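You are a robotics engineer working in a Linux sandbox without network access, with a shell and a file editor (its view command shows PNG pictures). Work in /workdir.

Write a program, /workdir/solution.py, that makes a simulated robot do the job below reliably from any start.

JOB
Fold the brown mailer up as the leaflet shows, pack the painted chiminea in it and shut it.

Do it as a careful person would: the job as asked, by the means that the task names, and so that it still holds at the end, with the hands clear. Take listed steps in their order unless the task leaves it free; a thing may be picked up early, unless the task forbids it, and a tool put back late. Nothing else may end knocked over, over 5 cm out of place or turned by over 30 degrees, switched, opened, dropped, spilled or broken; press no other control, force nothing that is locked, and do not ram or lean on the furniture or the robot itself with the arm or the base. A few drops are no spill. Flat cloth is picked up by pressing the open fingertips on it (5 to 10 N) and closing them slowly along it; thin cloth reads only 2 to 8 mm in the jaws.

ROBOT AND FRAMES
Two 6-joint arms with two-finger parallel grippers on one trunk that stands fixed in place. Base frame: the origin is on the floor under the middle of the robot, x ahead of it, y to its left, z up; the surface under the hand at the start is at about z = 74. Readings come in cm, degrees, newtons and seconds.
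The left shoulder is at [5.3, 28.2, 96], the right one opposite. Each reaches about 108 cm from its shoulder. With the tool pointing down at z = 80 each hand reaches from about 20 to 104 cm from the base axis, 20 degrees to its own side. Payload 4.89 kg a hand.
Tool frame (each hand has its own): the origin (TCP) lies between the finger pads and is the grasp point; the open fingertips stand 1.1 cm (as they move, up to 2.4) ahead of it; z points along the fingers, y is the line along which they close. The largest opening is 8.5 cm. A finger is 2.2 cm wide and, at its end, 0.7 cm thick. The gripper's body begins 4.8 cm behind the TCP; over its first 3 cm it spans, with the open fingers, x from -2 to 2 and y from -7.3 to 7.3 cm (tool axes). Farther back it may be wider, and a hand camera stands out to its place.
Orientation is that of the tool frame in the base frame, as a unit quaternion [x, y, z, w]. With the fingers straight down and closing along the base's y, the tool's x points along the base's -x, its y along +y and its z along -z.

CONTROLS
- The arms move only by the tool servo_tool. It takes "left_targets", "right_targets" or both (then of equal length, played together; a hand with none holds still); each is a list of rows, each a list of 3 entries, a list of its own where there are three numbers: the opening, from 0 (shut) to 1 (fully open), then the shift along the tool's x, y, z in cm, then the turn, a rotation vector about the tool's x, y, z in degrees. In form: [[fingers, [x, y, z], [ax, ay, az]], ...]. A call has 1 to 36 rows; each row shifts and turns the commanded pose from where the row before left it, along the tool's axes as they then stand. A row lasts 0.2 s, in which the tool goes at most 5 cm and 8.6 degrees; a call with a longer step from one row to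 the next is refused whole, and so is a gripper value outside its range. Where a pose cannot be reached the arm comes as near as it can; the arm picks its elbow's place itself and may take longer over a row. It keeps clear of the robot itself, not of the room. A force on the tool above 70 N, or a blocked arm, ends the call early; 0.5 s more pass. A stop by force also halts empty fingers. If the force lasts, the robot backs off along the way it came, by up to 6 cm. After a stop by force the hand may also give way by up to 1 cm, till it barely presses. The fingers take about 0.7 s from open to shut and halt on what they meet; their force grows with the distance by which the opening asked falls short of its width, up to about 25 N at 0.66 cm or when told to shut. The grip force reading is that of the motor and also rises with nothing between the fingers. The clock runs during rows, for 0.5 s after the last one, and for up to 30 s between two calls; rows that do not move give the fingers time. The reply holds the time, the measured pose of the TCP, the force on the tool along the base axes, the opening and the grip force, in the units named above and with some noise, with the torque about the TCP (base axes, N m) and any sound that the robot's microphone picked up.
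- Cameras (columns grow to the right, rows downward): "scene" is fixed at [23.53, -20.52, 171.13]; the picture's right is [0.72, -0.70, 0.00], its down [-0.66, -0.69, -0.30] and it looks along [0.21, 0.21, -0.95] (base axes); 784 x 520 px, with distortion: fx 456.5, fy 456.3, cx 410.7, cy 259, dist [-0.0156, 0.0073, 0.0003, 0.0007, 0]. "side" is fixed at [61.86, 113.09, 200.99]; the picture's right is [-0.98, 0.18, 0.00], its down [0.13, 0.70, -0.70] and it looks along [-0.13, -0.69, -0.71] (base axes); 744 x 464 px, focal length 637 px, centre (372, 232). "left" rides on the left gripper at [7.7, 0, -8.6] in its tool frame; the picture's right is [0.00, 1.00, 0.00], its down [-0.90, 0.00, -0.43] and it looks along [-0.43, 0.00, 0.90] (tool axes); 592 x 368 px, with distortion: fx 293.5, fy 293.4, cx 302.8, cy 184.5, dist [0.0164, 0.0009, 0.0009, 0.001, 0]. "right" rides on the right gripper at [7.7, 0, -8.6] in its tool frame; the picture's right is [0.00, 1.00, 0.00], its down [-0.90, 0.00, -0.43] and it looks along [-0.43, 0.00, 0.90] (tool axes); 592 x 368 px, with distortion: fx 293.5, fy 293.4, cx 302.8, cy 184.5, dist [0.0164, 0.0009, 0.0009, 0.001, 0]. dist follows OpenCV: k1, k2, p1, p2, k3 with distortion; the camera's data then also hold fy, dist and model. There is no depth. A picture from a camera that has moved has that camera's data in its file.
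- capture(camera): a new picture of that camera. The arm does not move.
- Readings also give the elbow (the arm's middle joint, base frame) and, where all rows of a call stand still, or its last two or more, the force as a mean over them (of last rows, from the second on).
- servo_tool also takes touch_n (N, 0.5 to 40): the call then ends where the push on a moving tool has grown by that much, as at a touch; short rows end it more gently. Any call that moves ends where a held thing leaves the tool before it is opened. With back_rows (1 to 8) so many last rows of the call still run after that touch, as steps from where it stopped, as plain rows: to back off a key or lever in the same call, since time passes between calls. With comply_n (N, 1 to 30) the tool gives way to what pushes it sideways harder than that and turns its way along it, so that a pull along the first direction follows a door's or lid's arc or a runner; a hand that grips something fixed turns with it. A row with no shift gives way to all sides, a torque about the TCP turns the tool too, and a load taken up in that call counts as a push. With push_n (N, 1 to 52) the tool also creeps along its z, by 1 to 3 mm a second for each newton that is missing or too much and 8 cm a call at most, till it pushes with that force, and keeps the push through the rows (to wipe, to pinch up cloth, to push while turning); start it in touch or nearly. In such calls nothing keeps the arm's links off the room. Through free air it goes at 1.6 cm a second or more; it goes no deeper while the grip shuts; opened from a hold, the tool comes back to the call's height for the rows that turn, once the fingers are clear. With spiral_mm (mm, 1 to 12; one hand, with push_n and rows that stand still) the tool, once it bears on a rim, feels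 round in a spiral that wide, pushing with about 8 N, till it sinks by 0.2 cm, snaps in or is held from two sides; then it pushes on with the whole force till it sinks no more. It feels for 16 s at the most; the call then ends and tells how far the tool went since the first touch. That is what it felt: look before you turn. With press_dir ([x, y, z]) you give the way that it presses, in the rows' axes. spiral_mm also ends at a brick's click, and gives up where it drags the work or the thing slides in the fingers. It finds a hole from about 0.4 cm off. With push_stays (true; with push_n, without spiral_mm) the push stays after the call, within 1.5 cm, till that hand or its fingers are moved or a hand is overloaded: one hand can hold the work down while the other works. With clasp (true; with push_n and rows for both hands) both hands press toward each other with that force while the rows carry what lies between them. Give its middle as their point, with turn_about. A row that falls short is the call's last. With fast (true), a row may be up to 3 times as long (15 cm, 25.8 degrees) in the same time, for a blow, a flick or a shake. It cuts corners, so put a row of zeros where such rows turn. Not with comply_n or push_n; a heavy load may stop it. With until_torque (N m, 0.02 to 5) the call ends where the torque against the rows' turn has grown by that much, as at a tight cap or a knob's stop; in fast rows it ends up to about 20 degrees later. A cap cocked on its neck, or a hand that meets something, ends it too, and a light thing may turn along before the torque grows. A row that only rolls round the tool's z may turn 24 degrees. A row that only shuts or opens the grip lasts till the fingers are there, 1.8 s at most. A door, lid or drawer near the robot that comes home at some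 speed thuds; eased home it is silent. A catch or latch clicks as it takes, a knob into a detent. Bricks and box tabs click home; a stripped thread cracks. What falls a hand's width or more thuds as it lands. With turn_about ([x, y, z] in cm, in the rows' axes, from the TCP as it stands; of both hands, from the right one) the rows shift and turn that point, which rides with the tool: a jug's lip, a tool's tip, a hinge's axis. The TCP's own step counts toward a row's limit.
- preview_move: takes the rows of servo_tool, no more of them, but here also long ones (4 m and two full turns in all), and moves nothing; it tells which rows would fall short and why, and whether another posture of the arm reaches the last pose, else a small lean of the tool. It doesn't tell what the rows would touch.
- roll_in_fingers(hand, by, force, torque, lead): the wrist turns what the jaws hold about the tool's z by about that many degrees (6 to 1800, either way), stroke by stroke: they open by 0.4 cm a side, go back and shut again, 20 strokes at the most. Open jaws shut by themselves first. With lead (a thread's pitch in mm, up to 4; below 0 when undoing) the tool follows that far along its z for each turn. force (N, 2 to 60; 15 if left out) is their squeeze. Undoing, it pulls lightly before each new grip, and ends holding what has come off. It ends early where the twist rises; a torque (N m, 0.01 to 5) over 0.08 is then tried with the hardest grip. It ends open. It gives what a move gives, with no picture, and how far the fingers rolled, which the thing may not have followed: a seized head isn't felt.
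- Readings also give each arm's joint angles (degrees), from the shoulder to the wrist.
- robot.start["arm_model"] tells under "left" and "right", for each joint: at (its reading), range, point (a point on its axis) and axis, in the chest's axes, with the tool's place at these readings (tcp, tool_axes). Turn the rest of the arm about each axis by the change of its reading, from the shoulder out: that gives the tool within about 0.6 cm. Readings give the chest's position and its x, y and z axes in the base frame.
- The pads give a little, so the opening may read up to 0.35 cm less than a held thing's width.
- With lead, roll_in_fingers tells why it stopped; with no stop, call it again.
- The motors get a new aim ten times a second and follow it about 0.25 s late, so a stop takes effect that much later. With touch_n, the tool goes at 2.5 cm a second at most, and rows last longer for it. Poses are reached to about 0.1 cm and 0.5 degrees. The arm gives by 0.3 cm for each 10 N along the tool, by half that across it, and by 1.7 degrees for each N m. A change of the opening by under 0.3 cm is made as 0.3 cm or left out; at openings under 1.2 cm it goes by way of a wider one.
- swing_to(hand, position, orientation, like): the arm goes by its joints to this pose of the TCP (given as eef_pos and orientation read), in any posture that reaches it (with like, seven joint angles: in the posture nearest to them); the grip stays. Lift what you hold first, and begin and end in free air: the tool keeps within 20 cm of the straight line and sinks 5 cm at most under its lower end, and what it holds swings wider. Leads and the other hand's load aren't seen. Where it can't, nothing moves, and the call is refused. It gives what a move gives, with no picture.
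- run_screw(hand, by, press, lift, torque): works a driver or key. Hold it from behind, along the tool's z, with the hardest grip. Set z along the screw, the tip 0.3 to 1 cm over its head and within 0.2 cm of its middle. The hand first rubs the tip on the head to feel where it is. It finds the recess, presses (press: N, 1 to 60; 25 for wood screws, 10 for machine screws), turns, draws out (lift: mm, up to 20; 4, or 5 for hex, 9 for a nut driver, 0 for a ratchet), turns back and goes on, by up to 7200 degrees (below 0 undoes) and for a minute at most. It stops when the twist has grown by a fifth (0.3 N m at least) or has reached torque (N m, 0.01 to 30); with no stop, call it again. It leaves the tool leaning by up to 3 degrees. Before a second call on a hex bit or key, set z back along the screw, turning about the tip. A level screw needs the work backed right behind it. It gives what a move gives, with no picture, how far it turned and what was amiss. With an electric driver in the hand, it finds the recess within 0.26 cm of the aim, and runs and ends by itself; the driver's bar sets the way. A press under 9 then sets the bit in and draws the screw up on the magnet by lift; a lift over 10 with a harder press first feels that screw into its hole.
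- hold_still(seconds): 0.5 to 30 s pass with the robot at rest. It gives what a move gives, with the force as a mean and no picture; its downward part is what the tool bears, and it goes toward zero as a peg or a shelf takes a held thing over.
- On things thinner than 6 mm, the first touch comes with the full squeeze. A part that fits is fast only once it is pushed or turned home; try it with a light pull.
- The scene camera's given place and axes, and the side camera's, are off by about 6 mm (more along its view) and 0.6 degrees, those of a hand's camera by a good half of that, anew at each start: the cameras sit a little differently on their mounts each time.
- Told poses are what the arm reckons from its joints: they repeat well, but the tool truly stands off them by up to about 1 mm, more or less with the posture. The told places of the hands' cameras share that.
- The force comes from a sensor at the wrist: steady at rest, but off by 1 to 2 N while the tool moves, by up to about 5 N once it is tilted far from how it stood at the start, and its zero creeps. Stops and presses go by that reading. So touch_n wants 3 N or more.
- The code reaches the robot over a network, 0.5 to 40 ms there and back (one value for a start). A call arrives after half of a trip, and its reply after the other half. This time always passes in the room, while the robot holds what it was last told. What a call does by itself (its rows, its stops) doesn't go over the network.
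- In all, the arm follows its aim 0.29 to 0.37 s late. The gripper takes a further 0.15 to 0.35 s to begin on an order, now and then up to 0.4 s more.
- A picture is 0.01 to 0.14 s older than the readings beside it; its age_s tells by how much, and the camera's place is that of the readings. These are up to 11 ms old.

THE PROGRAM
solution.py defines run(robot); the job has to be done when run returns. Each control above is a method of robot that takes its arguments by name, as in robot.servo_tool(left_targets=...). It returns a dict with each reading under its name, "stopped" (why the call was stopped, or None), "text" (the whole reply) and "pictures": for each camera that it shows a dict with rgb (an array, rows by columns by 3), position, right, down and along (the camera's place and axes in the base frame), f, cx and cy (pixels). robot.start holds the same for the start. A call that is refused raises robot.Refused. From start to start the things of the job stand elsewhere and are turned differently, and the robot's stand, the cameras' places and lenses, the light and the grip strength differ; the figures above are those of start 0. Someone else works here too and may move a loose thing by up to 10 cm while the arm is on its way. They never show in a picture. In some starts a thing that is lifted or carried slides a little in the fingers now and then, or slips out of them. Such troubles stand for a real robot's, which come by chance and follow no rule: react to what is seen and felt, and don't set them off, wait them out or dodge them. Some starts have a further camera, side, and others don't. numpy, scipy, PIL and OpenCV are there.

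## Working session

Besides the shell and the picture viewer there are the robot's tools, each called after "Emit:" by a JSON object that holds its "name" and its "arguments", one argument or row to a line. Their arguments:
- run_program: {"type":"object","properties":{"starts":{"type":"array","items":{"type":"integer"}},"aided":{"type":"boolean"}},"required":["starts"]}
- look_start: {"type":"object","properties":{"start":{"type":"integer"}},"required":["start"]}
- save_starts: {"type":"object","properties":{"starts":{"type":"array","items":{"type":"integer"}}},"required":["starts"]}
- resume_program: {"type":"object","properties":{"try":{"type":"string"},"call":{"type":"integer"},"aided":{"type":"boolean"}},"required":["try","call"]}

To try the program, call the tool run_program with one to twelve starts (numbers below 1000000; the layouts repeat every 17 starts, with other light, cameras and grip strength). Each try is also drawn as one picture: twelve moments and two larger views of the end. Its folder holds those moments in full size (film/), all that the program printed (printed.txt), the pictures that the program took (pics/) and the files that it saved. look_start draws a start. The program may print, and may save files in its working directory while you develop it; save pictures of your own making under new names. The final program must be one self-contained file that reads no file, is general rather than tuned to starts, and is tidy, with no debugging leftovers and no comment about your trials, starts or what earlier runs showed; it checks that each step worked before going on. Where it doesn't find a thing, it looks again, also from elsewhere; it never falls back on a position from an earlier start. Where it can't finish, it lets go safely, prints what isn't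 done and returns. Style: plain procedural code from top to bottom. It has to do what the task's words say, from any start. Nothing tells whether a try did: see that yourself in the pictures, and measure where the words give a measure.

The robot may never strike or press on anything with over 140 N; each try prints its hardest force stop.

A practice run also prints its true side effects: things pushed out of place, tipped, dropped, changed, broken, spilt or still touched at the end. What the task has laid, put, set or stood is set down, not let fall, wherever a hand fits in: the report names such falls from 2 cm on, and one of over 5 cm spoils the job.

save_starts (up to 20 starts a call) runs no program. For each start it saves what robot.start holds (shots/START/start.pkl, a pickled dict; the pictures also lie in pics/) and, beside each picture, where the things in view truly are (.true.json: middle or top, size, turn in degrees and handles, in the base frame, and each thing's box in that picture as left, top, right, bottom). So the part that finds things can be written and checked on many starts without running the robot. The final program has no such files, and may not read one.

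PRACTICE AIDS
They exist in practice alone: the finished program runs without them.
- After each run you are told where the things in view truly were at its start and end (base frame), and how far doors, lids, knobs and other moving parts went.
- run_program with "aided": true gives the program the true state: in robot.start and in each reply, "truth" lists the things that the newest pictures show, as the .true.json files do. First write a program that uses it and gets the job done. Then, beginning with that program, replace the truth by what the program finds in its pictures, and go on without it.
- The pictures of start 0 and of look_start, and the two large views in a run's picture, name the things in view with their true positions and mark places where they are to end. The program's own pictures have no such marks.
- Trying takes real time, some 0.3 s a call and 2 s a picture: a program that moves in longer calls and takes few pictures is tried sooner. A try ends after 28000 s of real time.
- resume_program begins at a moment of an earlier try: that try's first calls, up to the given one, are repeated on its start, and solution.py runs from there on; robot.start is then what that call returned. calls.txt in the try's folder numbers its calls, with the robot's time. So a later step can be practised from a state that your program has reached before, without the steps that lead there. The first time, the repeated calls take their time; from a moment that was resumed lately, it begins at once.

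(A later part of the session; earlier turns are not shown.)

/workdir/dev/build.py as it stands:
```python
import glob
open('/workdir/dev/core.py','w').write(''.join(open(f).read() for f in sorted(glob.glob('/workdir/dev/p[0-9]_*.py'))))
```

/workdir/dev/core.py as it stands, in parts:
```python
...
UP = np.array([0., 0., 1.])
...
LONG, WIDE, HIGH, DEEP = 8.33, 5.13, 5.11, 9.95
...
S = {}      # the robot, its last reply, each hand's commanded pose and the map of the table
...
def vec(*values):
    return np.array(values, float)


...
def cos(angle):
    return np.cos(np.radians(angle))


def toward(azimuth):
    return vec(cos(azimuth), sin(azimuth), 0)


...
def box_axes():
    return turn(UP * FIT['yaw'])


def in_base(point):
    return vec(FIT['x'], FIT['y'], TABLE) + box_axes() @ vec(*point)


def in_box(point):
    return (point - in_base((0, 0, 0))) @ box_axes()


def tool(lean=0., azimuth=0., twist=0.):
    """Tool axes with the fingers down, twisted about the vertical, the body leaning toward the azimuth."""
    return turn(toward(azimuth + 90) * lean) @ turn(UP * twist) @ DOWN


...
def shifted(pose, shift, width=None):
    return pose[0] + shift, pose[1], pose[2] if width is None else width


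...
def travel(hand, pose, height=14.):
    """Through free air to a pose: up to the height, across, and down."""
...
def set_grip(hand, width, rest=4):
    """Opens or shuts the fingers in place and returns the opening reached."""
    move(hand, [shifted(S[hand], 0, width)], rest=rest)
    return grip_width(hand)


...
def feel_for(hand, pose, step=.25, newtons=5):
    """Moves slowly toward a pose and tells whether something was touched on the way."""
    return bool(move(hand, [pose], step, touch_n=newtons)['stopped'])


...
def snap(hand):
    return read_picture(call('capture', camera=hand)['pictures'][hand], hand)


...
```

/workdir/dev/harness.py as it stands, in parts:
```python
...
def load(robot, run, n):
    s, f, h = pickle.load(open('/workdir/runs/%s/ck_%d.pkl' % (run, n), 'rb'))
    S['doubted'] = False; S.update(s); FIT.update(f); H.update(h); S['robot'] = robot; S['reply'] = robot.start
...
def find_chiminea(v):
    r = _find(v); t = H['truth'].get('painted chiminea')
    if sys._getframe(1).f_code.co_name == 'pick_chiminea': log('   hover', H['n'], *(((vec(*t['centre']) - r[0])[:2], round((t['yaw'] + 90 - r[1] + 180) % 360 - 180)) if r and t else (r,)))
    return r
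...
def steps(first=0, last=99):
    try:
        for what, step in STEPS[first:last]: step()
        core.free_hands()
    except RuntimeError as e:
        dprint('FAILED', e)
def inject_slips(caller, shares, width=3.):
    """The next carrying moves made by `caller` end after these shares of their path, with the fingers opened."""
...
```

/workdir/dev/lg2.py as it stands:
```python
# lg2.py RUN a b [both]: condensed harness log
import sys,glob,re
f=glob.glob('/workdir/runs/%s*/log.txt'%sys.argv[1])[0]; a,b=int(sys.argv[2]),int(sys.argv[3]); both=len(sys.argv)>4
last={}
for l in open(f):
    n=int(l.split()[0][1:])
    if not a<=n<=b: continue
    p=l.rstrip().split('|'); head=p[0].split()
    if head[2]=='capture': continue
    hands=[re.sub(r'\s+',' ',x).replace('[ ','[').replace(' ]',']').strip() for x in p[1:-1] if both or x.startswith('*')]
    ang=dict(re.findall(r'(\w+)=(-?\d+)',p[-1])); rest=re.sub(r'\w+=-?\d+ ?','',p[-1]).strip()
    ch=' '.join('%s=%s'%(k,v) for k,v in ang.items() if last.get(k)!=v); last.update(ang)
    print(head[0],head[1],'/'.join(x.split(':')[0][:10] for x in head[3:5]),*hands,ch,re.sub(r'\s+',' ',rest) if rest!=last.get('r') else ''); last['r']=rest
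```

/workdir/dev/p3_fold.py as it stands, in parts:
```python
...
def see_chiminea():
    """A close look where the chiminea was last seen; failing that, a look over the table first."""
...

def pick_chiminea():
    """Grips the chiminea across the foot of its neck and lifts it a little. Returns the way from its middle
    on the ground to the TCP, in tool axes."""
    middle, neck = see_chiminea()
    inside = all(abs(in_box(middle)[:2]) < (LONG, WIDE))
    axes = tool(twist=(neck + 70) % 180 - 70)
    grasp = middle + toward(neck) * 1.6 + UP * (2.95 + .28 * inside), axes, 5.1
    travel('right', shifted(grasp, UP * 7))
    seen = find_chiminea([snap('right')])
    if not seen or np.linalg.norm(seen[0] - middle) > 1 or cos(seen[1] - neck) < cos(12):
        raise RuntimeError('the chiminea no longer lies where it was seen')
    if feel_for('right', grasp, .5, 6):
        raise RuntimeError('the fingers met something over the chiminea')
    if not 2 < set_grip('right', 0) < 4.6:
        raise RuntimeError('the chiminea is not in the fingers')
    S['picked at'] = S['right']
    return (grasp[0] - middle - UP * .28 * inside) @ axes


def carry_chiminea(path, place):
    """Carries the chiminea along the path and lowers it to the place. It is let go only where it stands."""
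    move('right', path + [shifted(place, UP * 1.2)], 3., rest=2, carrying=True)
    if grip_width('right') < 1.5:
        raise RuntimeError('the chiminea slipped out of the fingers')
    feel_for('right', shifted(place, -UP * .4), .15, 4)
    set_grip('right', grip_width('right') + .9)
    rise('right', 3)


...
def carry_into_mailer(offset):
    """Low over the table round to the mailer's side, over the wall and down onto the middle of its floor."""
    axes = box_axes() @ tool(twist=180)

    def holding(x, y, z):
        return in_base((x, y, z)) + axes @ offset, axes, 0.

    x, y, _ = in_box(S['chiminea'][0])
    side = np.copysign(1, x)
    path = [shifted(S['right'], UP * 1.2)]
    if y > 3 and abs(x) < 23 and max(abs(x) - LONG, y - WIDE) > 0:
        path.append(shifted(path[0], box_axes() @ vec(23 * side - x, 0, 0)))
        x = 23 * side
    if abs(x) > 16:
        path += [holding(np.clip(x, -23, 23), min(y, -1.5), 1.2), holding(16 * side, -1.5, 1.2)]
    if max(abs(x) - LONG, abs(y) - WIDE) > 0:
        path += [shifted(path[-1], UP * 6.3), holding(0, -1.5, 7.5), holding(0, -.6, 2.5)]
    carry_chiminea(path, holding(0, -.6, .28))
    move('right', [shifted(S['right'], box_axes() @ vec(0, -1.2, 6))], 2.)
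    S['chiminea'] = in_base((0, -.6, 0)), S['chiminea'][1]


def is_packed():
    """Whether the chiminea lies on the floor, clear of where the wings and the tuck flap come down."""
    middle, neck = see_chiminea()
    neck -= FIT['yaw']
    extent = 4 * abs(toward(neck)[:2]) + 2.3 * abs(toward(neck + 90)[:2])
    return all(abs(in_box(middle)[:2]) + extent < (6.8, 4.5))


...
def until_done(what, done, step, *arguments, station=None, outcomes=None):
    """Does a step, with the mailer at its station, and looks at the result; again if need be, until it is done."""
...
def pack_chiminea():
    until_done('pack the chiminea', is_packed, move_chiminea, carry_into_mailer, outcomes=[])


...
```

Emit:
{"name": "resume_program", "arguments": {
  "try": "073_start49",
  "call": 280,
  "aided": true
}}

```text
start 49: the program ran to its end; ended at 818 s after 81 calls; force stops 0; side effects: painted chiminea was let fall 4 cm into its place; picture: runs/081_start49/film.png
truly, at the start (base frame, cm): brown mailer middle [41.5, 6.8, 74.1], turned -158.0 degrees; painted chiminea middle [54.7, -22.8, 75.3], turned -36.0 degrees; brown mailer inside top [41.7, 6.4, 74.3], turned -158.0 degrees; brown mailer left inner wall middle [56.9, 12.9, 74.1], turned to -0.0 degrees (shut 90.0, open 0.0); brown mailer left front ear middle [48.2, 17.6, 74.1], turned to -0.0 degrees (shut 90.0, open 0.0); brown mailer left wall top middle [54.3, 11.9, 74.1], turned to -0.0 degrees (shut 90.0, open 0.0); brown mailer left outer wall middle [51.6, 10.8, 74.1], turned to -0.0 degrees (shut 90.0, open 0.0); drive roller middle [53.1, -54.5, 76.2], turned 179.0 degrees; mailer leaflet middle [77.1, 0.3, 87.3], turned -91.0 degrees; brown mailer left back ear middle [53.8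, 3.6, 74.1], turned to 0.0 degrees (shut 90.0, open 0.0); roller rest middle [49.5, -53.5, 74.6], turned -90.0 degrees; brown mailer front wall middle [38.7, 13.9, 74.1], turned to 0.0 degrees (shut 90.0, open 0.0); brown mailer tuck flap middle [49.9, -14.0, 74.1], turned to -0.0 degrees (shut 90.0, open 0.0); brown mailer left lid wing middle [55.6, -4.1, 74.1], turned to 0.0 degrees (shut 90.0, open 0.0)
truly, at the end (base frame, cm): brown mailer middle [46.6, 10.1, 74.1], turned -87.0 degrees; painted chiminea middle [45.8, -1.0, 78.0], turned 6.0 degrees; brown mailer inside top [47.0, 10.1, 74.3], turned -87.0 degrees; brown mailer right lid wing middle [54.2, 1.4, 83.9], turned to -1.0 degrees (shut 90.0, open 0.0); brown mailer tuck flap middle [56.2, 10.5, 90.6], turned to 4.7 degrees (shut 90.0, open 0.0); brown mailer right wall top middle [47.0, 2.1, 79.2], turned to 90.7 degrees (shut 90.0, open 0.0); brown mailer lid middle [53.7, 10.4, 83.9], turned to -21.7 degrees (shut 90.0, open 0.0); brown mailer right front ear middle [44.0, 1.9, 76.6], turned to 89.4 degrees (shut 90.0, open 0.0); brown mailer right outer wall middle [47.0, 1.7, 76.7], turned to 89.4 degrees (shut 90.0, open 0.0); brown mailer right inner wall middle [46.9, 2.4, 76.8], turned to 88.5 degrees (shut 90.0, open 0.0); brown mailer right back ear middle [49.9, 2.2, 76.6], turned to 89.4 degrees (shut 90.0, open 0.0); brown mailer front wall middle [41.4, 9.8, 76.7], turned to 89.4 degrees (shut 90.0, open 0.0); brown mailer back wall middle [51.8, 10.3, 76.7], turned to 89.3 degrees (shut 90.0, open 0.0); brown mailer left lid wing middle [53.3, 19.4, 84.0], turned to 0.2 degrees (shut 90.0, open 0.0); brown mailer left wall top middle [46.2, 18.1, 79.2], turned to 92.0 degrees (shut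 90.0, open 0.0); brown mailer left inner wall middle [46.2, 17.7, 76.8], turned to 87.2 degrees (shut 90.0, open 0.0)
truly, parts that move: brown mailer left inner wall turns from 90 (shut) to 0 (open) degrees: -0 at the start, -0 to 139.8 on the way, 87.2 at the end; brown mailer left front ear turns from 90 (shut) to 0 (open) degrees: -0 at the start, -43.6 to 164.5 on the way, 89.4 at the end; brown mailer left wall top turns from 90 (shut) to 0 (open) degrees: -0 at the start, -0.2 to 93.2 on the way, 92 at the end; brown mailer left outer wall turns from 90 (shut) to 0 (open) degrees: -0 at the start, -0 to 90.7 on the way, 89.4 at the end; brown mailer left back ear turns from 90 (shut) to 0 (open) degrees: 0 at the start, -78.6 to 168.4 on the way, 89.4 at the end; brown mailer front wall turns from 90 (shut) to 0 (open) degrees: 0 at the start, 0 to 90.2 on the way, 89.4 at the end; brown mailer tuck flap turns from 90 (shut) to 0 (open) degrees: -0 at the start, -36.4 to 89.3 on the way, 4.7 at the end; brown mailer left lid wing turns from 90 (shut) to 0 (open) degrees: 0 at the start, 0 to 0.3 on the way, 0.2 at the end
While trying to pack the chiminea: injected slip
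While trying to pack the chiminea: injected slip
While trying to pack the chiminea: the chiminea no longer lies where it was seen
While trying to pack the chiminea: the chiminea no longer lies where it was seen
While trying to pack the chiminea: the chiminea no longer lies where it was seen
FAILED could not pack the chiminea
```

```bash
cd /workdir && cat runs/081_start49/dev.txt | cut -c1-200
```

```text
   chim 282 [ 54.94 -22.63] 53 err [-0.24 -0.17] 1 tilt 0
   chim 284 [ 54.94 -22.64] 53 err [-0.24 -0.16] 1 tilt 0
   hover 286 [-0.38 -0.2 ] 1
   moved 289 painted chiminea [54.7, -22.9, 75.3] -> [47.8, -14.8, 76.4] -3.0 0
   moved 290 painted chiminea [47.8, -14.8, 76.4] -> [47.8, -14.7, 75.3] -3.0 0
>> 292 While trying to pack the chiminea: injected slip
298 t=692 pack the chiminea (46.8 10.2 -86.9) sh0.97 err [ 0.2  -0.23] -0.1 F=89/89 B=89/89 L=-21/-22 Fmax 2
   chim 302 [ 47.92 -14.58] 86 err [-0.12 -0.12] 1 tilt 0
   chim 304 [ 47.92 -14.6 ] 86 err [-0.12 -0.1 ] 1 tilt 0
   hover 306 [-0.23 -0.29] 0
   moved 309 painted chiminea [47.9, -14.8, 75.3] -> [45.9, -0.7, 82.7] 2.0 0
   moved 310 painted chiminea [45.9, -0.7, 82.7] -> [45.8, -1.0, 78.0] 6.0 55
>> 312 While trying to pack the chiminea: injected slip
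318 t=733 pack the chiminea (46.8 10.2 -87.0) sh0.93 err [ 0.15 -0.19] -0.0 F=90/89 B=89/89 L=-21/-22 Fmax 2
   chim 322 [46.73 -0.62] 64 err [-0.93 -0.38] 32 tilt 55
   chim 324 [46.72 -0.52] 66 err [-0.92 -0.48] 30 tilt 55
   hover 326 [-0.52 -2.07] 9
>> 326 While trying to pack the chiminea: the chiminea no longer lies where it was seen
333 t=761 pack the chiminea (46.8 10.2 -87.0) sh0.93 err [ 0.15 -0.19] -0.0 F=90/89 B=89/89 L=-21/-22 Fmax 2
   chim 335 [46.72 -0.55] 66 err [-0.92 -0.45] 30 tilt 55
   chim 337 [46.74 -0.55] 66 err [-0.94 -0.45] 30 tilt 55
   hover 339 [-0.53 -2.03] 9
>> 339 While trying to pack the chiminea: the chiminea no longer lies where it was seen
346 t=788 pack the chiminea (46.8 10.3 -87.0) sh0.97 err [ 0.19 -0.2 ] -0.0 F=90/89 B=89/89 L=-21/-22 Fmax 1
   chim 348 [46.75 -0.56] 66 err [-0.95 -0.44] 30 tilt 55
   chim 350 [46.74 -0.57] 65 err [-0.94 -0.43] 31 tilt 55
   hover 352 [-0.53 -2.09] 9
>> 352 While trying to pack the chiminea: the chiminea no longer lies where it was seen
359 t=814 pack the chiminea (46.8 10.2 -87.0) sh0.96 err [ 0.15 -0.17] -0.0 F=90/89 B=89/89 L=-21/-22 Fmax 1
   chim 361 [46.69 -0.56] 66 err [-0.89 -0.44] 30 tilt 55
>> 361 FAILED could not pack the chiminea
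```

```bash
cd /workdir && python - <<'EOF'
s=open('dev/p3_fold.py').read()
a=s.index('def pick_chiminea():'); b=s.index('def carry_chiminea(')
s=s[:a]+'''def pick_chiminea():
    """Grips the chiminea across the foot of its neck. Returns the way from its middle on the ground to the TCP,
    in tool axes. After a slip it may lean on the mailer: it is then seen less exactly, and gripped by feel."""
    middle, neck = see_chiminea()
    outside = max(abs(in_box(middle)[:2]) - (LONG, WIDE))
    ground, leaning = middle + UP * .28 * (outside < 0), outside < 4.5
    axes = tool(twist=(neck + 70) % 180 - 70)
    grasp = ground + toward(neck) * 1.6 + UP * 2.95, axes, 6.4 if leaning else 5.1
    travel('right', shifted(grasp, UP * 7))
    if not leaning:
        seen = find_chiminea([snap('right')])
        if not seen or np.linalg.norm(seen[0] - middle) > 1 or cos(seen[1] - neck) < cos(12):
            raise RuntimeError('the chiminea no longer lies where it was seen')
    if feel_for('right', grasp, .5, 6) and not leaning:
        raise RuntimeError('the fingers met something over the chiminea')
    if not 2 < set_grip('right', 0) < 5.8:
        raise RuntimeError('the chiminea is not in the fingers')
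    S['picked at'] = S['right']
    return (S['right'][0] - ground) @ axes


'''+s[b:]
open('dev/p3_fold.py','w').write(s)
EOF
python dev/build.py; cat > solution.py <<'EOF'
import sys; sys.path.insert(0,'/workdir/dev')
import harness as h, core
def run(robot):
    h.load(robot,'081_start49',318); h.inject_slips('carry_chiminea',[.62],5.); h.steps(4,5)
EOF
```

```text
(no output)
```

Emit:
{"name": "resume_program", "arguments": {
  "try": "081_start49",
  "call": 318,
  "aided": true
}}

```text
start 49: the program ran to its end; ended at 905 s after 80 calls; force stops 0; side effects: order chiminea was dropped, not set down; painted chiminea was let fall 9 cm into its place; picture: runs/082_start49/film.png
truly, at the start (base frame, cm): brown mailer middle [41.5, 6.8, 74.1], turned -158.0 degrees; painted chiminea middle [54.7, -22.8, 75.3], turned -36.0 degrees; brown mailer inside top [41.7, 6.4, 74.3], turned -158.0 degrees; brown mailer left inner wall middle [56.9, 12.9, 74.1], turned to -0.0 degrees (shut 90.0, open 0.0); brown mailer left front ear middle [48.2, 17.6, 74.1], turned to -0.0 degrees (shut 90.0, open 0.0); brown mailer left wall top middle [54.3, 11.9, 74.1], turned to -0.0 degrees (shut 90.0, open 0.0); brown mailer left outer wall middle [51.6, 10.8, 74.1], turned to -0.0 degrees (shut 90.0, open 0.0); drive roller middle [53.1, -54.5, 76.2], turned 179.0 degrees; mailer leaflet middle [77.1, 0.3, 87.3], turned -91.0 degrees; brown mailer left back ear middle [53.8, 3.6, 74.1], turned to 0.0 degrees (shut 90.0, open 0.0); roller rest middle [49.5, -53.5, 74.6], turned -90.0 degrees; brown mailer front wall middle [38.7, 13.9, 74.1], turned to 0.0 degrees (shut 90.0, open 0.0); brown mailer tuck flap middle [49.9, -14.0, 74.1],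 turned to -0.0 degrees (shut 90.0, open 0.0); brown mailer left lid wing middle [55.6, -4.1, 74.1], turned to 0.0 degrees (shut 90.0, open 0.0)
truly, at the end (base frame, cm): brown mailer middle [59.4, 14.9, 74.1], turned -71.0 degrees; painted chiminea middle [57.9, 14.4, 75.6], turned 39.0 degrees; brown mailer inside top [59.8, 15.0, 74.3], turned -71.0 degrees; brown mailer tuck flap middle [68.6, 18.1, 90.5], turned to 4.6 degrees (shut 90.0, open 0.0); brown mailer lid middle [66.1, 17.2, 83.9], turned to -22.0 degrees (shut 90.0, open 0.0); brown mailer front wall middle [54.6, 13.2, 76.7], turned to 90.6 degrees (shut 90.0, open 0.0); brown mailer left wall top middle [56.8, 22.4, 79.2], turned to 91.7 degrees (shut 90.0, open 0.0); brown mailer right wall top middle [62.1, 7.3, 79.3], turned to 90.5 degrees (shut 90.0, open 0.0); brown mailer left lid wing middle [63.2, 25.7, 83.9], turned to 0.2 degrees (shut 90.0, open 0.0); brown mailer right lid wing middle [69.2, 8.7, 83.9], turned to -1.0 degrees (shut 90.0, open 0.0); brown mailer left inner wall middle [56.9, 22.1, 76.8], turned to 87.5 degrees (shut 90.0, open 0.0); brown mailer right inner wall middle [62.0, 7.7, 76.8], turned to 88.7 degrees (shut 90.0, open 0.0); brown mailer left outer wall middle [56.7, 22.7, 76.7], turned to 89.4 degrees (shut 90.0, open 0.0); brown mailer right outer wall middle [62.2, 7.0, 76.7], turned to 89.4 degrees (shut 90.0, open 0.0); brown mailer back wall middle [64.3, 16.6, 76.7], turned to 89.5 degrees (shut 90.0, open 0.0); mailer leaflet middle [77.1, 0.3, 87.3], turned -91.0 degrees
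truly, parts that move: brown mailer left inner wall turns from 90 (shut) to 0 (open) degrees: -0 at the start, -0 to 87.5 on the way, 87.5 at the end; brown mailer left front ear turns from 90 (shut) to 0 (open) degrees: -0 at the start, -0 to 89.4 on the way, 89.4 at the end; brown mailer left wall top turns from 90 (shut) to 0 (open) degrees: -0 at the start, -0 to 92 on the way, 91.7 at the end; brown mailer left outer wall turns from 90 (shut) to 0 (open) degrees: -0 at the start, -0 to 89.5 on the way, 89.4 at the end; brown mailer left back ear turns from 90 (shut) to 0 (open) degrees: 0 at the start, 0 to 89.4 on the way, 89.4 at the end; brown mailer front wall turns from 90 (shut) to 0 (open) degrees: 0 at the start, 0 to 91.5 on the way, 90.6 at the end; brown mailer tuck flap turns from 90 (shut) to 0 (open) degrees: -0 at the start, -0 to 4.7 on the way, 4.6 at the end; brown mailer left lid wing turns from 90 (shut) to 0 (open) degrees: 0 at the start, 0 to 0.2 on the way, 0.2 at the end
While trying to pack the chiminea: injected slip
While trying to pack the chiminea: the chiminea is not in the fingers
While trying to pack the chiminea: the chiminea is not in the fingers
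While trying to pack the chiminea: the chiminea is not in the fingers
While trying to pack the chiminea: the chiminea is not in the fingers
FAILED could not pack the chiminea
```

```bash
cd /workdir && cat runs/082_start49/dev.txt | cut -c1-200; python dev/lg2.py 082 318 345
```

```text
   chim 322 [46.74 -0.67] 64 err [-0.94 -0.33] 32 tilt 55
   chim 324 [46.73 -0.56] 66 err [-0.93 -0.44] 30 tilt 55
   moved 327 brown mailer [46.6, 10.1, 74.1] -> [47.9, 9.7, 74.4] -87.0 2
   moved 328 painted chiminea [46.6, -1.3, 78.1] -> [46.0, 3.9, 85.0] 3.0 58
   moved 329 painted chiminea [46.0, 3.9, 85.0] -> [45.9, 9.2, 75.6] 12.0 0
>> 331 While trying to pack the chiminea: injected slip
337 t=772 pack the chiminea (48.1 9.9 -86.9) sh0.95 err [ 0.2  -0.21] -0.1 F=90/89 B=89/89 L=-22/-22 Fmax 10
   chim 341 [46.16  9.37] 103 err [-0.26 -0.17] -1 tilt 0
   chim 343 [46.16  9.37] 102 err [-0.26 -0.17] 0 tilt 0
   moved 346 brown mailer [47.9, 9.7, 74.2] -> [50.7, 10.4, 74.1] -88.0 0
   moved 346 painted chiminea [45.9, 9.2, 75.6] -> [48.7, 9.9, 75.6] 12.0 0
>> 346 While trying to pack the chiminea: the chiminea is not in the fingers
   #347 ['move:116', 'free_hands:236'] stopped in row 3 (right hand): the held thing left the tool; the commanded pose is now the measured one
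353 t=804 pack the chiminea (50.9 10.6 -87.5) sh0.95 err [ 0.17 -0.19] -0.5 F=90/91 B=89/89 L=-22/-22 Fmax 12
   chim 355 [49.07 10.09] 103 err [-0.37 -0.19] -1 tilt 0
   chim 357 [49.02 10.07] 102 err [-0.32 -0.17] 0 tilt 0
   moved 360 brown mailer [50.7, 10.4, 74.1] -> [53.8, 11.2, 74.2] -86.0 0
   moved 360 painted chiminea [48.7, 9.9, 75.6] -> [51.8, 10.6, 75.6] 13.0 0
>> 360 While trying to pack the chiminea: the chiminea is not in the fingers
367 t=838 pack the chiminea (54.0 12.0 -79.2) sh0.93 err [ 0.16 -0.24] 0.2 F=91/90 B=89/89 L=-21/-22 Fmax 11
   chim 369 [52.28 11.24] 112 err [-0.38 -0.14] -1 tilt 0
   chim 371 [52.25 11.18] 111 err [-0.35 -0.08] 0 tilt 0
   moved 374 brown mailer [53.8, 11.8, 74.1] -> [56.5, 12.9, 74.1] -80.0 0
   moved 374 painted chiminea [51.9, 11.1, 75.6] -> [54.6, 12.2, 75.6] 21.0 0
>> 374 While trying to pack the chiminea: the chiminea is not in the fingers
   #375 ['move:116', 'free_hands:236'] stopped in row 3 (right hand): the held thing left the tool; the commanded pose is now the measured one
381 t=868 pack the chiminea (56.7 13.1 -79.3) sh0.97 err [ 0.2  -0.25] -0.7 F=91/91 B=89/89 L=-21/-22 Fmax 11
   chim 383 [55.05 12.41] 113 err [-0.45 -0.21] -2 tilt 0
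   chim 385 [54.94 12.36] 111 err [-0.34 -0.16] 0 tilt 0
   moved 388 brown mailer [56.6, 12.9, 74.1] -> [59.4, 13.8, 74.1] -82.0 0
   moved 388 painted chiminea [54.7, 12.3, 75.6] -> [57.5, 13.2, 75.6] 18.0 0
>> 388 While trying to pack the chiminea: the chiminea is not in the fingers
   moved 390 brown mailer [59.4, 13.8, 74.1] -> [59.4, 14.9, 74.1] -71.0 0
   moved 390 painted chiminea [57.5, 13.2, 75.6] -> [57.9, 14.4, 75.6] 39.0 0
396 t=901 pack the chiminea (59.6 15.1 -70.2) sh0.94 err [ 0.14 -0.26] -0.8 F=91/91 B=88/90 L=-20/-22 Fmax 12
   chim 398 [58.27 14.54] 127 err [-0.37 -0.14] 2 tilt 0
>> 398 FAILED could not pack the chiminea
#319 t=737 move/travel *r [24.6 -3.91 23.75] F[0.3 -0.6 0.] w8.51 F=89 B=89 L=-22 T=5 Lfe=89 Lo=89 Lt=92 Li=87 Ro=89 Rt=91 box [ 0.1 -0.2] 0 t0
#321 t=739 move/travel *r [9.39 -4.3 23.72] F[-0. -0.3 -0.1] w8.51 Lbe=89 
#323 t=740 move/travel *r [10.67 -4.35 23.72] F[0.4 -0.2 -0.2] w8.51 Ri=88 
#325 t=744 move/travel *r [9.35 0.11 8.2] F[-0. -0.1 -0.] w6.40  
#326 t=746 move/feel_for *r [9.3 0.17 5.44] F[0.5 0.1 1.3] w6.40  box [ 0.1 -0.2] 0 t0 stopped in row 8 (right hand): the force on the to
#327 t=748 move/set_grip *r [9.2 0.12 5.38] F[-0.5 -2. 9.8] w3.01  box [0.6 1.1] 0 t2
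#328 t=750 move/carry_chim *r [3.81 -0.69 12.35] F[0.2 -0. -0.8] w3.01  box [0.6 1.2] 0 t0
#329 t=753 move/carry_chim *r [3.81 -0.67 12.64] F[0.3 0.1 -0.3] w4.99  box [0.6 1.1] 0 t0
#330 t=754 move/carry_chim *r [3.81 -0.69 15.59] F[0.3 -0.5 0.] w4.99  
#331 t=757 move/carry_chim *r [3.82 -0.69 15.29] F[0.2 -0.3 -0.3] w0.00  
#332 t=759 move/free_hands *r [3.81 -0.7 21.34] F[0.2 -0.5 0.1] w0.00  
#333 t=762 move/go_aside *r [29.7 -6.5 21.48] F[0.4 -0.3 -0.1] w0.00  
#334 t=766 move/travel *r [-10.75 -2.26 29.03] F[-0.1 -0.3 0.3] w8.48  
#336 t=772 move/travel *r [10.46 -3.34 29.04] F[-0. -0.1 -0.2] w8.48 Rfe=89 Rbe=89 
#338 t=776 move/travel *r [10.31 -5.69 23.67] F[0.2 -0.5 0.2] w8.48  box [ 0.2 -0.2] 0 t0
#340 t=777 move/travel *r [-0.03 -5.69 23.73] F[0. -0.5 0.] w8.48  
#342 t=779 move/travel *r [0.27 -5.65 23.71] F[0. -0.6 0.] w8.48  
#344 t=783 move/travel *r [-1.19 -2.22 8.45] F[-0.5 0.1 -0.3] w6.40  
#345 t=786 move/feel_for *r [-1.15 -2.17 5.25] F[0.3 0.6 1.6] w6.40 F=90 box [ 0.2 -0.2] 0 t0 stopped in row 9 (right hand): the force on the to
```

```bash
cd /workdir && python - <<'EOF'
def sub(path, old, new):
    s=open(path).read(); assert s.count(old)==1,(path,old,s.count(old)); open(path,'w').write(s.replace(old,new))
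sub('dev/p3_fold.py','''    grasp = ground + toward(neck) * 1.6 + UP * 2.95, axes, 6.4 if leaning else 5.1
    travel''','''    point = ground + toward(neck) * 1.6 + UP * 2.95
    if outside < 0:
        room = vec(7.5, 5, 9) - abs(axes[:, 1] @ box_axes()) * 3.6 - abs(axes[:, 0] @ box_axes()) * 1.1
        point = in_base(np.clip(in_box(point), -room, room))
    grasp = point, axes, 6.4 if leaning and outside > 0 else 5.1
    travel''')
sub('dev/p3_fold.py','''    S['chiminea'] = in_base((0, -.6, 0)), S['chiminea'][1]
''','''    S['chiminea'] = in_base((0, -.6, 0)), S['chiminea'][1]
    S['set down'] = True
''')
sub('dev/p3_fold.py',"until_done('pack the chiminea', is_packed, move","until_done('pack the chiminea', lambda: S.pop('set down', False) and is_packed(), move")
EOF
python dev/build.py; cat > solution.py <<'EOF'
import sys; sys.path.insert(0,'/workdir/dev')
import harness as h, core
def run(robot):
    h.load(robot,'082_start49',337); h.steps(4,7)
EOF
```

```text
(no output)
```

Emit:
{"name": "resume_program", "arguments": {
  "try": "082_start49",
  "call": 337,
  "aided": true
}}

```text
start 49: the program ran to its end; ended at 1092 s after 126 calls; force stops 0; side effects: none; picture: runs/083_start49/film.png
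truly, at the start (base frame, cm): brown mailer middle [41.5, 6.8, 74.1], turned -158.0 degrees; painted chiminea middle [54.7, -22.8, 75.3], turned -36.0 degrees; brown mailer inside top [41.7, 6.4, 74.3], turned -158.0 degrees; brown mailer left inner wall middle [56.9, 12.9, 74.1], turned to -0.0 degrees (shut 90.0, open 0.0); brown mailer left front ear middle [48.2, 17.6, 74.1], turned to -0.0 degrees (shut 90.0, open 0.0); brown mailer left wall top middle [54.3, 11.9, 74.1], turned to -0.0 degrees (shut 90.0, open 0.0); brown mailer left outer wall middle [51.6, 10.8, 74.1], turned to -0.0 degrees (shut 90.0, open 0.0); drive roller middle [53.1, -54.5, 76.2], turned 179.0 degrees; mailer leaflet middle [77.1, 0.3, 87.3], turned -91.0 degrees; brown mailer left back ear middle [53.8, 3.6, 74.1], turned to 0.0 degrees (shut 90.0, open 0.0); roller rest middle [49.5, -53.5, 74.6], turned -90.0 degrees; brown mailer front wall middle [38.7, 13.9, 74.1], turned to 0.0 degrees (shut 90.0, open 0.0); brown mailer tuck flap middle [49.9, -14.0, 74.1], turned to -0.0 degrees (shut 90.0, open 0.0); brown mailer left lid wing middle [55.6, -4.1, 74.1], turned to 0.0 degrees (shut 90.0, open 0.0)
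truly, at the end (base frame, cm): brown mailer middle [46.2, 9.7, 74.1], turned -90.0 degrees; painted chiminea middle [45.2, 9.8, 75.6], turned -2.0 degrees; brown mailer inside top [46.6, 9.7, 74.3], turned -90.0 degrees; brown mailer right wall top middle [46.2, 1.7, 79.3], turned to 89.8 degrees (shut 90.0, open 0.0); brown mailer right outer wall middle [46.2, 1.4, 76.7], turned to 89.4 degrees (shut 90.0, open 0.0); brown mailer right inner wall middle [46.2, 2.1, 76.8], turned to 89.4 degrees (shut 90.0, open 0.0); brown mailer right lid wing middle [46.2, 2.6, 77.2], turned to 92.2 degrees (shut 90.0, open 0.0); brown mailer right back ear middle [49.0, 1.7, 76.5], turned to 89.4 degrees (shut 90.0, open 0.0); brown mailer left wall top middle [46.2, 17.8, 79.2], turned to 91.5 degrees (shut 90.0, open 0.0); brown mailer left outer wall middle [46.2, 18.1, 76.7], turned to 89.4 degrees (shut 90.0, open 0.0); brown mailer left front ear middle [43.2, 17.8, 76.6], turned to 89.4 degrees (shut 90.0, open 0.0); brown mailer lid middle [46.2, 9.7, 79.1], turned to 90.8 degrees (shut 90.0, open 0.0); brown mailer left inner wall middle [46.2, 17.4, 76.8], turned to 87.7 degrees (shut 90.0, open 0.0); brown mailer left lid wing middle [46.2, 16.8, 77.2], turned to 93.5 degrees (shut 90.0, open 0.0); cap block middle [35.0, -48.0, 75.5], turned -90.0 degrees; brown mailer tuck flap middle [41.3, 9.7, 76.7], turned to 88.7 degrees (shut 90.0, open 0.0)
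truly, parts that move: brown mailer left inner wall turns from 90 (shut) to 0 (open) degrees: -0 at the start, -0 to 87.7 on the way, 87.7 at the end; brown mailer left front ear turns from 90 (shut) to 0 (open) degrees: -0 at the start, -0 to 89.8 on the way, 89.4 at the end; brown mailer left wall top turns from 90 (shut) to 0 (open) degrees: -0 at the start, -0 to 92 on the way, 91.5 at the end; brown mailer left outer wall turns from 90 (shut) to 0 (open) degrees: -0 at the start, -0 to 90 on the way, 89.4 at the end; brown mailer left back ear turns from 90 (shut) to 0 (open) degrees: 0 at the start, 0 to 0 on the way, 0 at the end; brown mailer front wall turns from 90 (shut) to 0 (open) degrees: 0 at the start, 0 to 89.7 on the way, 89.1 at the end; brown mailer tuck flap turns from 90 (shut) to 0 (open) degrees: -0 at the start, -0.2 to 142.7 on the way, 88.7 at the end; brown mailer left lid wing turns from 90 (shut) to 0 (open) degrees: 0 at the start, 0 to 165.7 on the way, 93.5 at the end
While trying to pack the chiminea: the chiminea is not in the fingers
```

```bash
cd /workdir && cat runs/083_start49/dev.txt | cut -c1-200; python dev/lg2.py 083 340 352
```

```text
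   chim 341 [46.18  9.36] 102 err [-0.28 -0.16] 0 tilt 0
   #344 ['set_grip:184', 'pick_chiminea:629'] stopped in row 4 (right hand): the held thing left the tool; the commanded pose is now the measured one
>> 345 While trying to pack the chiminea: the chiminea is not in the fingers
351 t=805 pack the chiminea (48.0 9.9 -86.3) sh0.98 err [ 0.18 -0.12] -0.7 F=91/89 B=89/89 L=-21/-22 Fmax 19
   chim 353 [47.1   9.22] 101 err [-0.3  -0.12] 0 tilt 0
   moved 357 painted chiminea [47.0, 9.1, 75.6] -> [47.4, 9.7, 76.7] 2.0 0
   moved 358 painted chiminea [47.4, 9.7, 76.7] -> [47.4, 9.8, 75.6] 2.0 0
365 t=840 pack the chiminea (48.0 9.9 -86.3) sh0.99 err [ 0.17 -0.11] -0.7 F=91/89 B=88/89 L=-20/-22 Fmax 2
   chim 367 [47.67  9.93] 91 err [-0.27 -0.13] 1 tilt 0
   confirm 370 left fold_wing share 0.91 shift 0.32 looked 138
387 t=895 fold the right wing (48.4 10.0 -86.3) sh0.96 err [ 0.19 -0.17] 0.3 F=91/90 B=89/90 L=-13/-15 Rw=95/92 Fmax 2
   confirm 389 right fold_wing share 0.96 shift 0.10 looked 121
405 t=939 fold the left wing (48.6 9.9 -86.1) sh0.97 err [ 0.14 -0.14] 0.1 F=90/90 B=90/90 L=-10/-12 T=-4/0 Lw=93/94 Rw=95/92 Fmax 3
   confirm 408 left hold_left_wall share 0.84 shift 0.56 looked 215
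   confirm 413 right fold_tuck_flap share 0.90 shift 0.07 looked 108
423 t=990 fold the tuck flap (48.8 9.9 -85.8) sh0.99 err [ 0.19 -0.21] -0.2 F=90/90 B=90/90 L=-14/-15 T=52/53 Rw=96/92 Fmax 15
   confirm 426 left hold_left_wall share 0.83 shift 0.58 looked 229
   moved 432 brown mailer [48.6, 9.7, 74.1] -> [46.8, 9.7, 74.1] -89.0 0
   moved 432 painted chiminea [47.6, 9.7, 75.6] -> [45.6, 9.8, 75.6] -1.0 0
   #432 ['bring_lid_down:1090', 'shut_lid:1101'] stopped in row 5 (right hand): the held thing left the tool; the commanded pose is now the measured one
   #438 ['bring_lid_down:1093', 'shut_lid:1101'] stopped in row 4 (right hand): the held thing left the tool; the commanded pose is now the measured one
   #448 ['shut_lid:1105', 'until_done:1122'] stopped in row 4 (right hand): the held thing left the tool; the commanded pose is now the measured one
460 t=1081 shut the lid (46.3 10.0 -89.8) sh0.97 err [ 0.22 -0.05] -0.2 F=91/89 B=90/91 L=88/91 T=83/89 Rw=96/92 Fmax 15
#340 t=777 travel/photograph *r [-0.03 -5.65 23.68] F[-0.2 -0.4 -0.1] w8.48 F=89 B=89 L=-22 T=5 Lo=89 Lt=92 Li=87 Ro=89 Rt=91 Ri=88 box [ 0.2 -0.2] 0 t0
#342 t=782 travel/pick_chimi *r [-1.08 -1.2 8.21] F[-0.3 -0.1 -0.] w5.09  
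#343 t=785 feel_for/pick_chimi *r [-1.08 -1.21 2.07] F[-0.3 -0.4 0.4] w5.09  box [ 0.2 -0.2] 0 t0 stopped in row 15 (right hand): the force on the t
#344 t=787 set_grip/pick_chimi *r [-1.11 -1.18 2.54] F[0.1 -1.2 7.7] w0.00  box [ 0.2 -0.2] 0 t0 stopped in row 4 (right hand): the held thing left
#345 t=788 set_grip/pick_chimi *r [-1.11 -1.17 2.52] F[3.4 -3.9 17.8] w0.00  box [ 0.2 -0.2] 0 t0
#346 t=792 free_hands/until_done *r [-1.08 -1.14 19.82] F[-0.1 -0.4 0.] w0.00  
#347 t=795 go_aside/free_hands *r [29.62 -7.59 21.63] F[0.4 -0.2 -0.1] w0.00  
#348 t=799 travel/photograph *r [-10.69 -2.2 28.95] F[-0.1 -0.3 0.3] w8.51  
#350 t=805 travel/photograph *r [10.45 -3.56 28.94] F[-0.1 -0.3 -0.] w8.51 Rfe=89 Rbe=89 
#352 t=809 travel/photograph *r [0.18 -5.58 23.73] F[0.4 -0.5 0.1] w8.51 Lfe=89 box [ 0.2 -0.1] -1 t0
```

```bash
cd /workdir && ls && ls runs | tail -20 && python dev/lg2.py 083 424 452 both | cut -c1-260
```

```text
dev
old
pics
runs
shots
solution.py
start0
072_start42
072_start43
072_start44
072_start45
073_start46
073_start47
073_start48
073_start49
073_start50
073_start56
074_start50
075_start50
076_start50
077_start50
078_start49
079_start49
080_start49
081_start49
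082_start49
083_start49
#424 t=995 go_aside/shut_lid l [-36.09 -4.2 21.55] F[0.3 -0.1 -0.5] w2.59 *r [29.39 -9.01 22.98] F[0.2 -0.7 -0.5] w8.51 F=90 L=-15 T=53 Lfe=89 Lw=94 Lo=89 Lt=92 Li=87 Rbe=89 Rw=92 Ro=89 Rt=90 Ri=89 box [ 0.2 -0.2] 0 t0
#425 t=997 travel/hold_down *l [-8.77 -1.15 10.92] F[-0.3 0.7 1.4] w2.59 r [29.38 -9. 22.98] F[-0.2 -0.9 -0.2] w8.51 B=90 
#427 t=1000 feel_for/hold_down *l [-8.8 -1.08 5.62] F[0.4 1. 2.] w2.59 r [29.38 -9.01 22.98] F[-0.1 -0.8 0.] w8.51  
#428 t=1003 feel_for/hold_down *l [-8.79 -1.05 4.28] F[0.1 1.1 3.2] w2.59 r [29.38 -9.01 22.99] F[-0.1 -1.1 -0.1] w8.51  box [ 0.2 -0.2] 0 t0 stopped in row 11 (left hand): the force on the to
#429 t=1005 keep_press/hold_down *l [-8.83 -1.04 4.18] F[-0.5 -0.3 11.3] w2.75 r [29.38 -9.03 22.99] F[-0.1 -0.9 -0.] w8.51  box [ 0.2 -0.2] 0 t0
#430 t=1010 travel/bring_lid_ l [-8.83 -1.03 4.18] F[-0.1 -0.4 13.3] w2.75 *r [-0.02 4.74 22.71] F[-0. -0.8 0.3] w8.19  
#431 t=1012 bring_lid_/shut_lid l [-8.82 -1.02 4.18] F[-0.5 -0.2 13.4] w2.75 *r [0. -1.83 13.01] F[-1.1 1.6 0.6] w8.29 B=92 L=30 Lo=90 
#432 t=1015 bring_lid_/shut_lid l [-8.83 -1.18 4.19] F[-1.1 -4.7 13.9] w2.75 *r [0.04 -0.98 12.3] F[1.6 7.4 5.3] w5.52 L=18 T=88 Lfe=90 box [ 0.1 -2. ] -3 t0 stopped in row 5 (right hand): the held thing left
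#433 t=1016 bring_lid_/shut_lid l [-8.83 -1.16 4.19] F[-0.8 -3.5 13.1] w2.75 *r [0.05 -0.95 12.27] F[0.8 -2.2 2.2] w5.79 B=91 T=85 box [ 0.1 -2. ] -3 t0
#434 t=1018 bring_lid_/shut_lid l [-8.83 -1.14 4.19] F[-0.8 -2.9 12.8] w2.75 *r [0.03 -1.17 11.8] F[-0.1 -1.9 2.4] w5.57 L=21 T=93 
#435 t=1019 bring_lid_/shut_lid l [-8.8 -1.09 4.17] F[-0.7 -3.3 13.7] w2.75 *r [0.02 -1.61 11.17] F[-1.1 -2. 3.] w5.31 L=27 T=101 
#436 t=1021 bring_lid_/shut_lid l [-8.8 -1.08 4.17] F[-0.8 -2.7 13.] w2.75 *r [0.07 -1.84 10.47] F[-0.1 -2.2 3.3] w4.96 L=32 T=112 box [ 0.1 -1.9] -3 t0
#437 t=1023 bring_lid_/shut_lid l [-8.82 -1.07 4.16] F[-0.6 -1.6 13.8] w2.75 *r [0.04 -1.96 9.75] F[-0.2 -1.7 3.3] w4.64 L=33 T=121 
#438 t=1025 bring_lid_/shut_lid l [-8.83 -1.06 4.17] F[-0.3 -1.2 15.] w2.75 *r [0.05 -1.82 9.2] F[-0.7 2. 2.2] w5.20 B=92 L=28 T=117 Li=88 Ro=90 box [ 0.1 -1.9] -4 t0 stopped in row 4 (right hand): the held thing left
#439 t=1027 bring_lid_/shut_lid l [-8.83 -1.07 4.17] F[-0.2 -1.1 13.] w2.75 *r [0.01 -2.03 8.97] F[1.3 2. 2.5] w4.16 L=38 T=131 Ro=89 box [ 0.1 -2. ] -4 t0
#440 t=1029 bring_lid_/shut_lid l [-8.84 -1.07 4.17] F[-0.1 -1. 13.6] w2.75 *r [-0.02 -2.15 8.49] F[-1.1 0.1 3.2] w3.76 L=43 T=137 
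#441 t=1030 bring_lid_/shut_lid l [-8.84 -1.07 4.16] F[0.1 -0.9 14.6] w2.75 *r [-0.01 -2.15 8.2] F[-0.8 -0.5 4.3] w3.44 L=46 T=142 
#442 t=1031 bring_lid_/shut_lid l [-8.84 -1.06 4.16] F[0. -0.8 14.5] w2.75 *r [-0.03 -2.32 7.72] F[-0.4 -0.7 5.3] w3.44 L=51 
#443 t=1032 bring_lid_/shut_lid l [-8.84 -1.06 4.16] F[0.1 -0.7 14.6] w2.75 *r [-0.05 -2.47 7.19] F[-0.8 -0.7 5.3] w3.44 L=57 T=143 
#444 t=1034 bring_lid_/shut_lid l [-8.84 -1.06 4.16] F[0.1 -0.7 14.6] w2.75 *r [-0.07 -2.62 6.74] F[-0.8 0.2 4.4] w3.65 L=61 T=140 
#445 t=1036 bring_lid_/shut_lid l [-8.84 -1.06 4.16] F[0.2 -0.7 14.6] w2.80 *r [-0.02 -3.51 6.28] F[-1.6 0.3 2.4] w5.60 L=62 T=115 
#446 t=1039 go_aside/bring_lid_ *l [-36.16 -4.18 21.59] F[-0.8 -0.2 0.7] w2.59 r [-0.02 -3.5 6.26] F[-0.7 0.4 2.9] w5.63 Lfe=89 Lo=89 
#447 t=1041 shut_lid/until_done l [-36.16 -4.16 21.59] F[0.2 0. 0.4] w2.59 *r [-0.06 -4.22 6.32] F[-0.6 1.1 6.] w6.64 F=89 L=60 T=107 box [ 0. -2.6] -4 t0
#448 t=1042 shut_lid/until_done l [-36.16 -4.16 21.59] F[0.2 0. 0.4] w2.59 *r [-0.12 -4.54 6.1] F[-0. -1.1 4.5] w6.53 B=91 L=72 T=102 box [ 0. -2.6] -4 t0 stopped in row 4 (right hand): the held thing left
#449 t=1044 shut_lid/until_done l [-36.16 -4.16 21.59] F[0.1 0. 0.4] w2.59 *r [-0.05 -4.45 6.1] F[-1. -0.8 2.8] w6.53 L=71 box [ 0. -2.6] -4 t0
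#450 t=1045 shut_lid/until_done l [-36.16 -4.16 21.59] F[0.1 0. 0.3] w2.59 *r [-0.02 -4.45 5.9] F[-0.7 -1. 4.] w6.53 L=78 T=99 
#451 t=1047 shut_lid/until_done l [-36.15 -4.17 21.59] F[0.1 0. 0.3] w2.59 *r [-0.04 -4.57 5.62] F[-0.2 -0.8 4.9] w6.56 L=85 T=94 
#452 t=1048 shut_lid/until_done l [-36.15 -4.17 21.59] F[0.1 0. 0.4] w2.59 *r [-0.04 -4.51 5.27] F[0.7 -0.3 6.5] w6.56 L=91 T=89 
```

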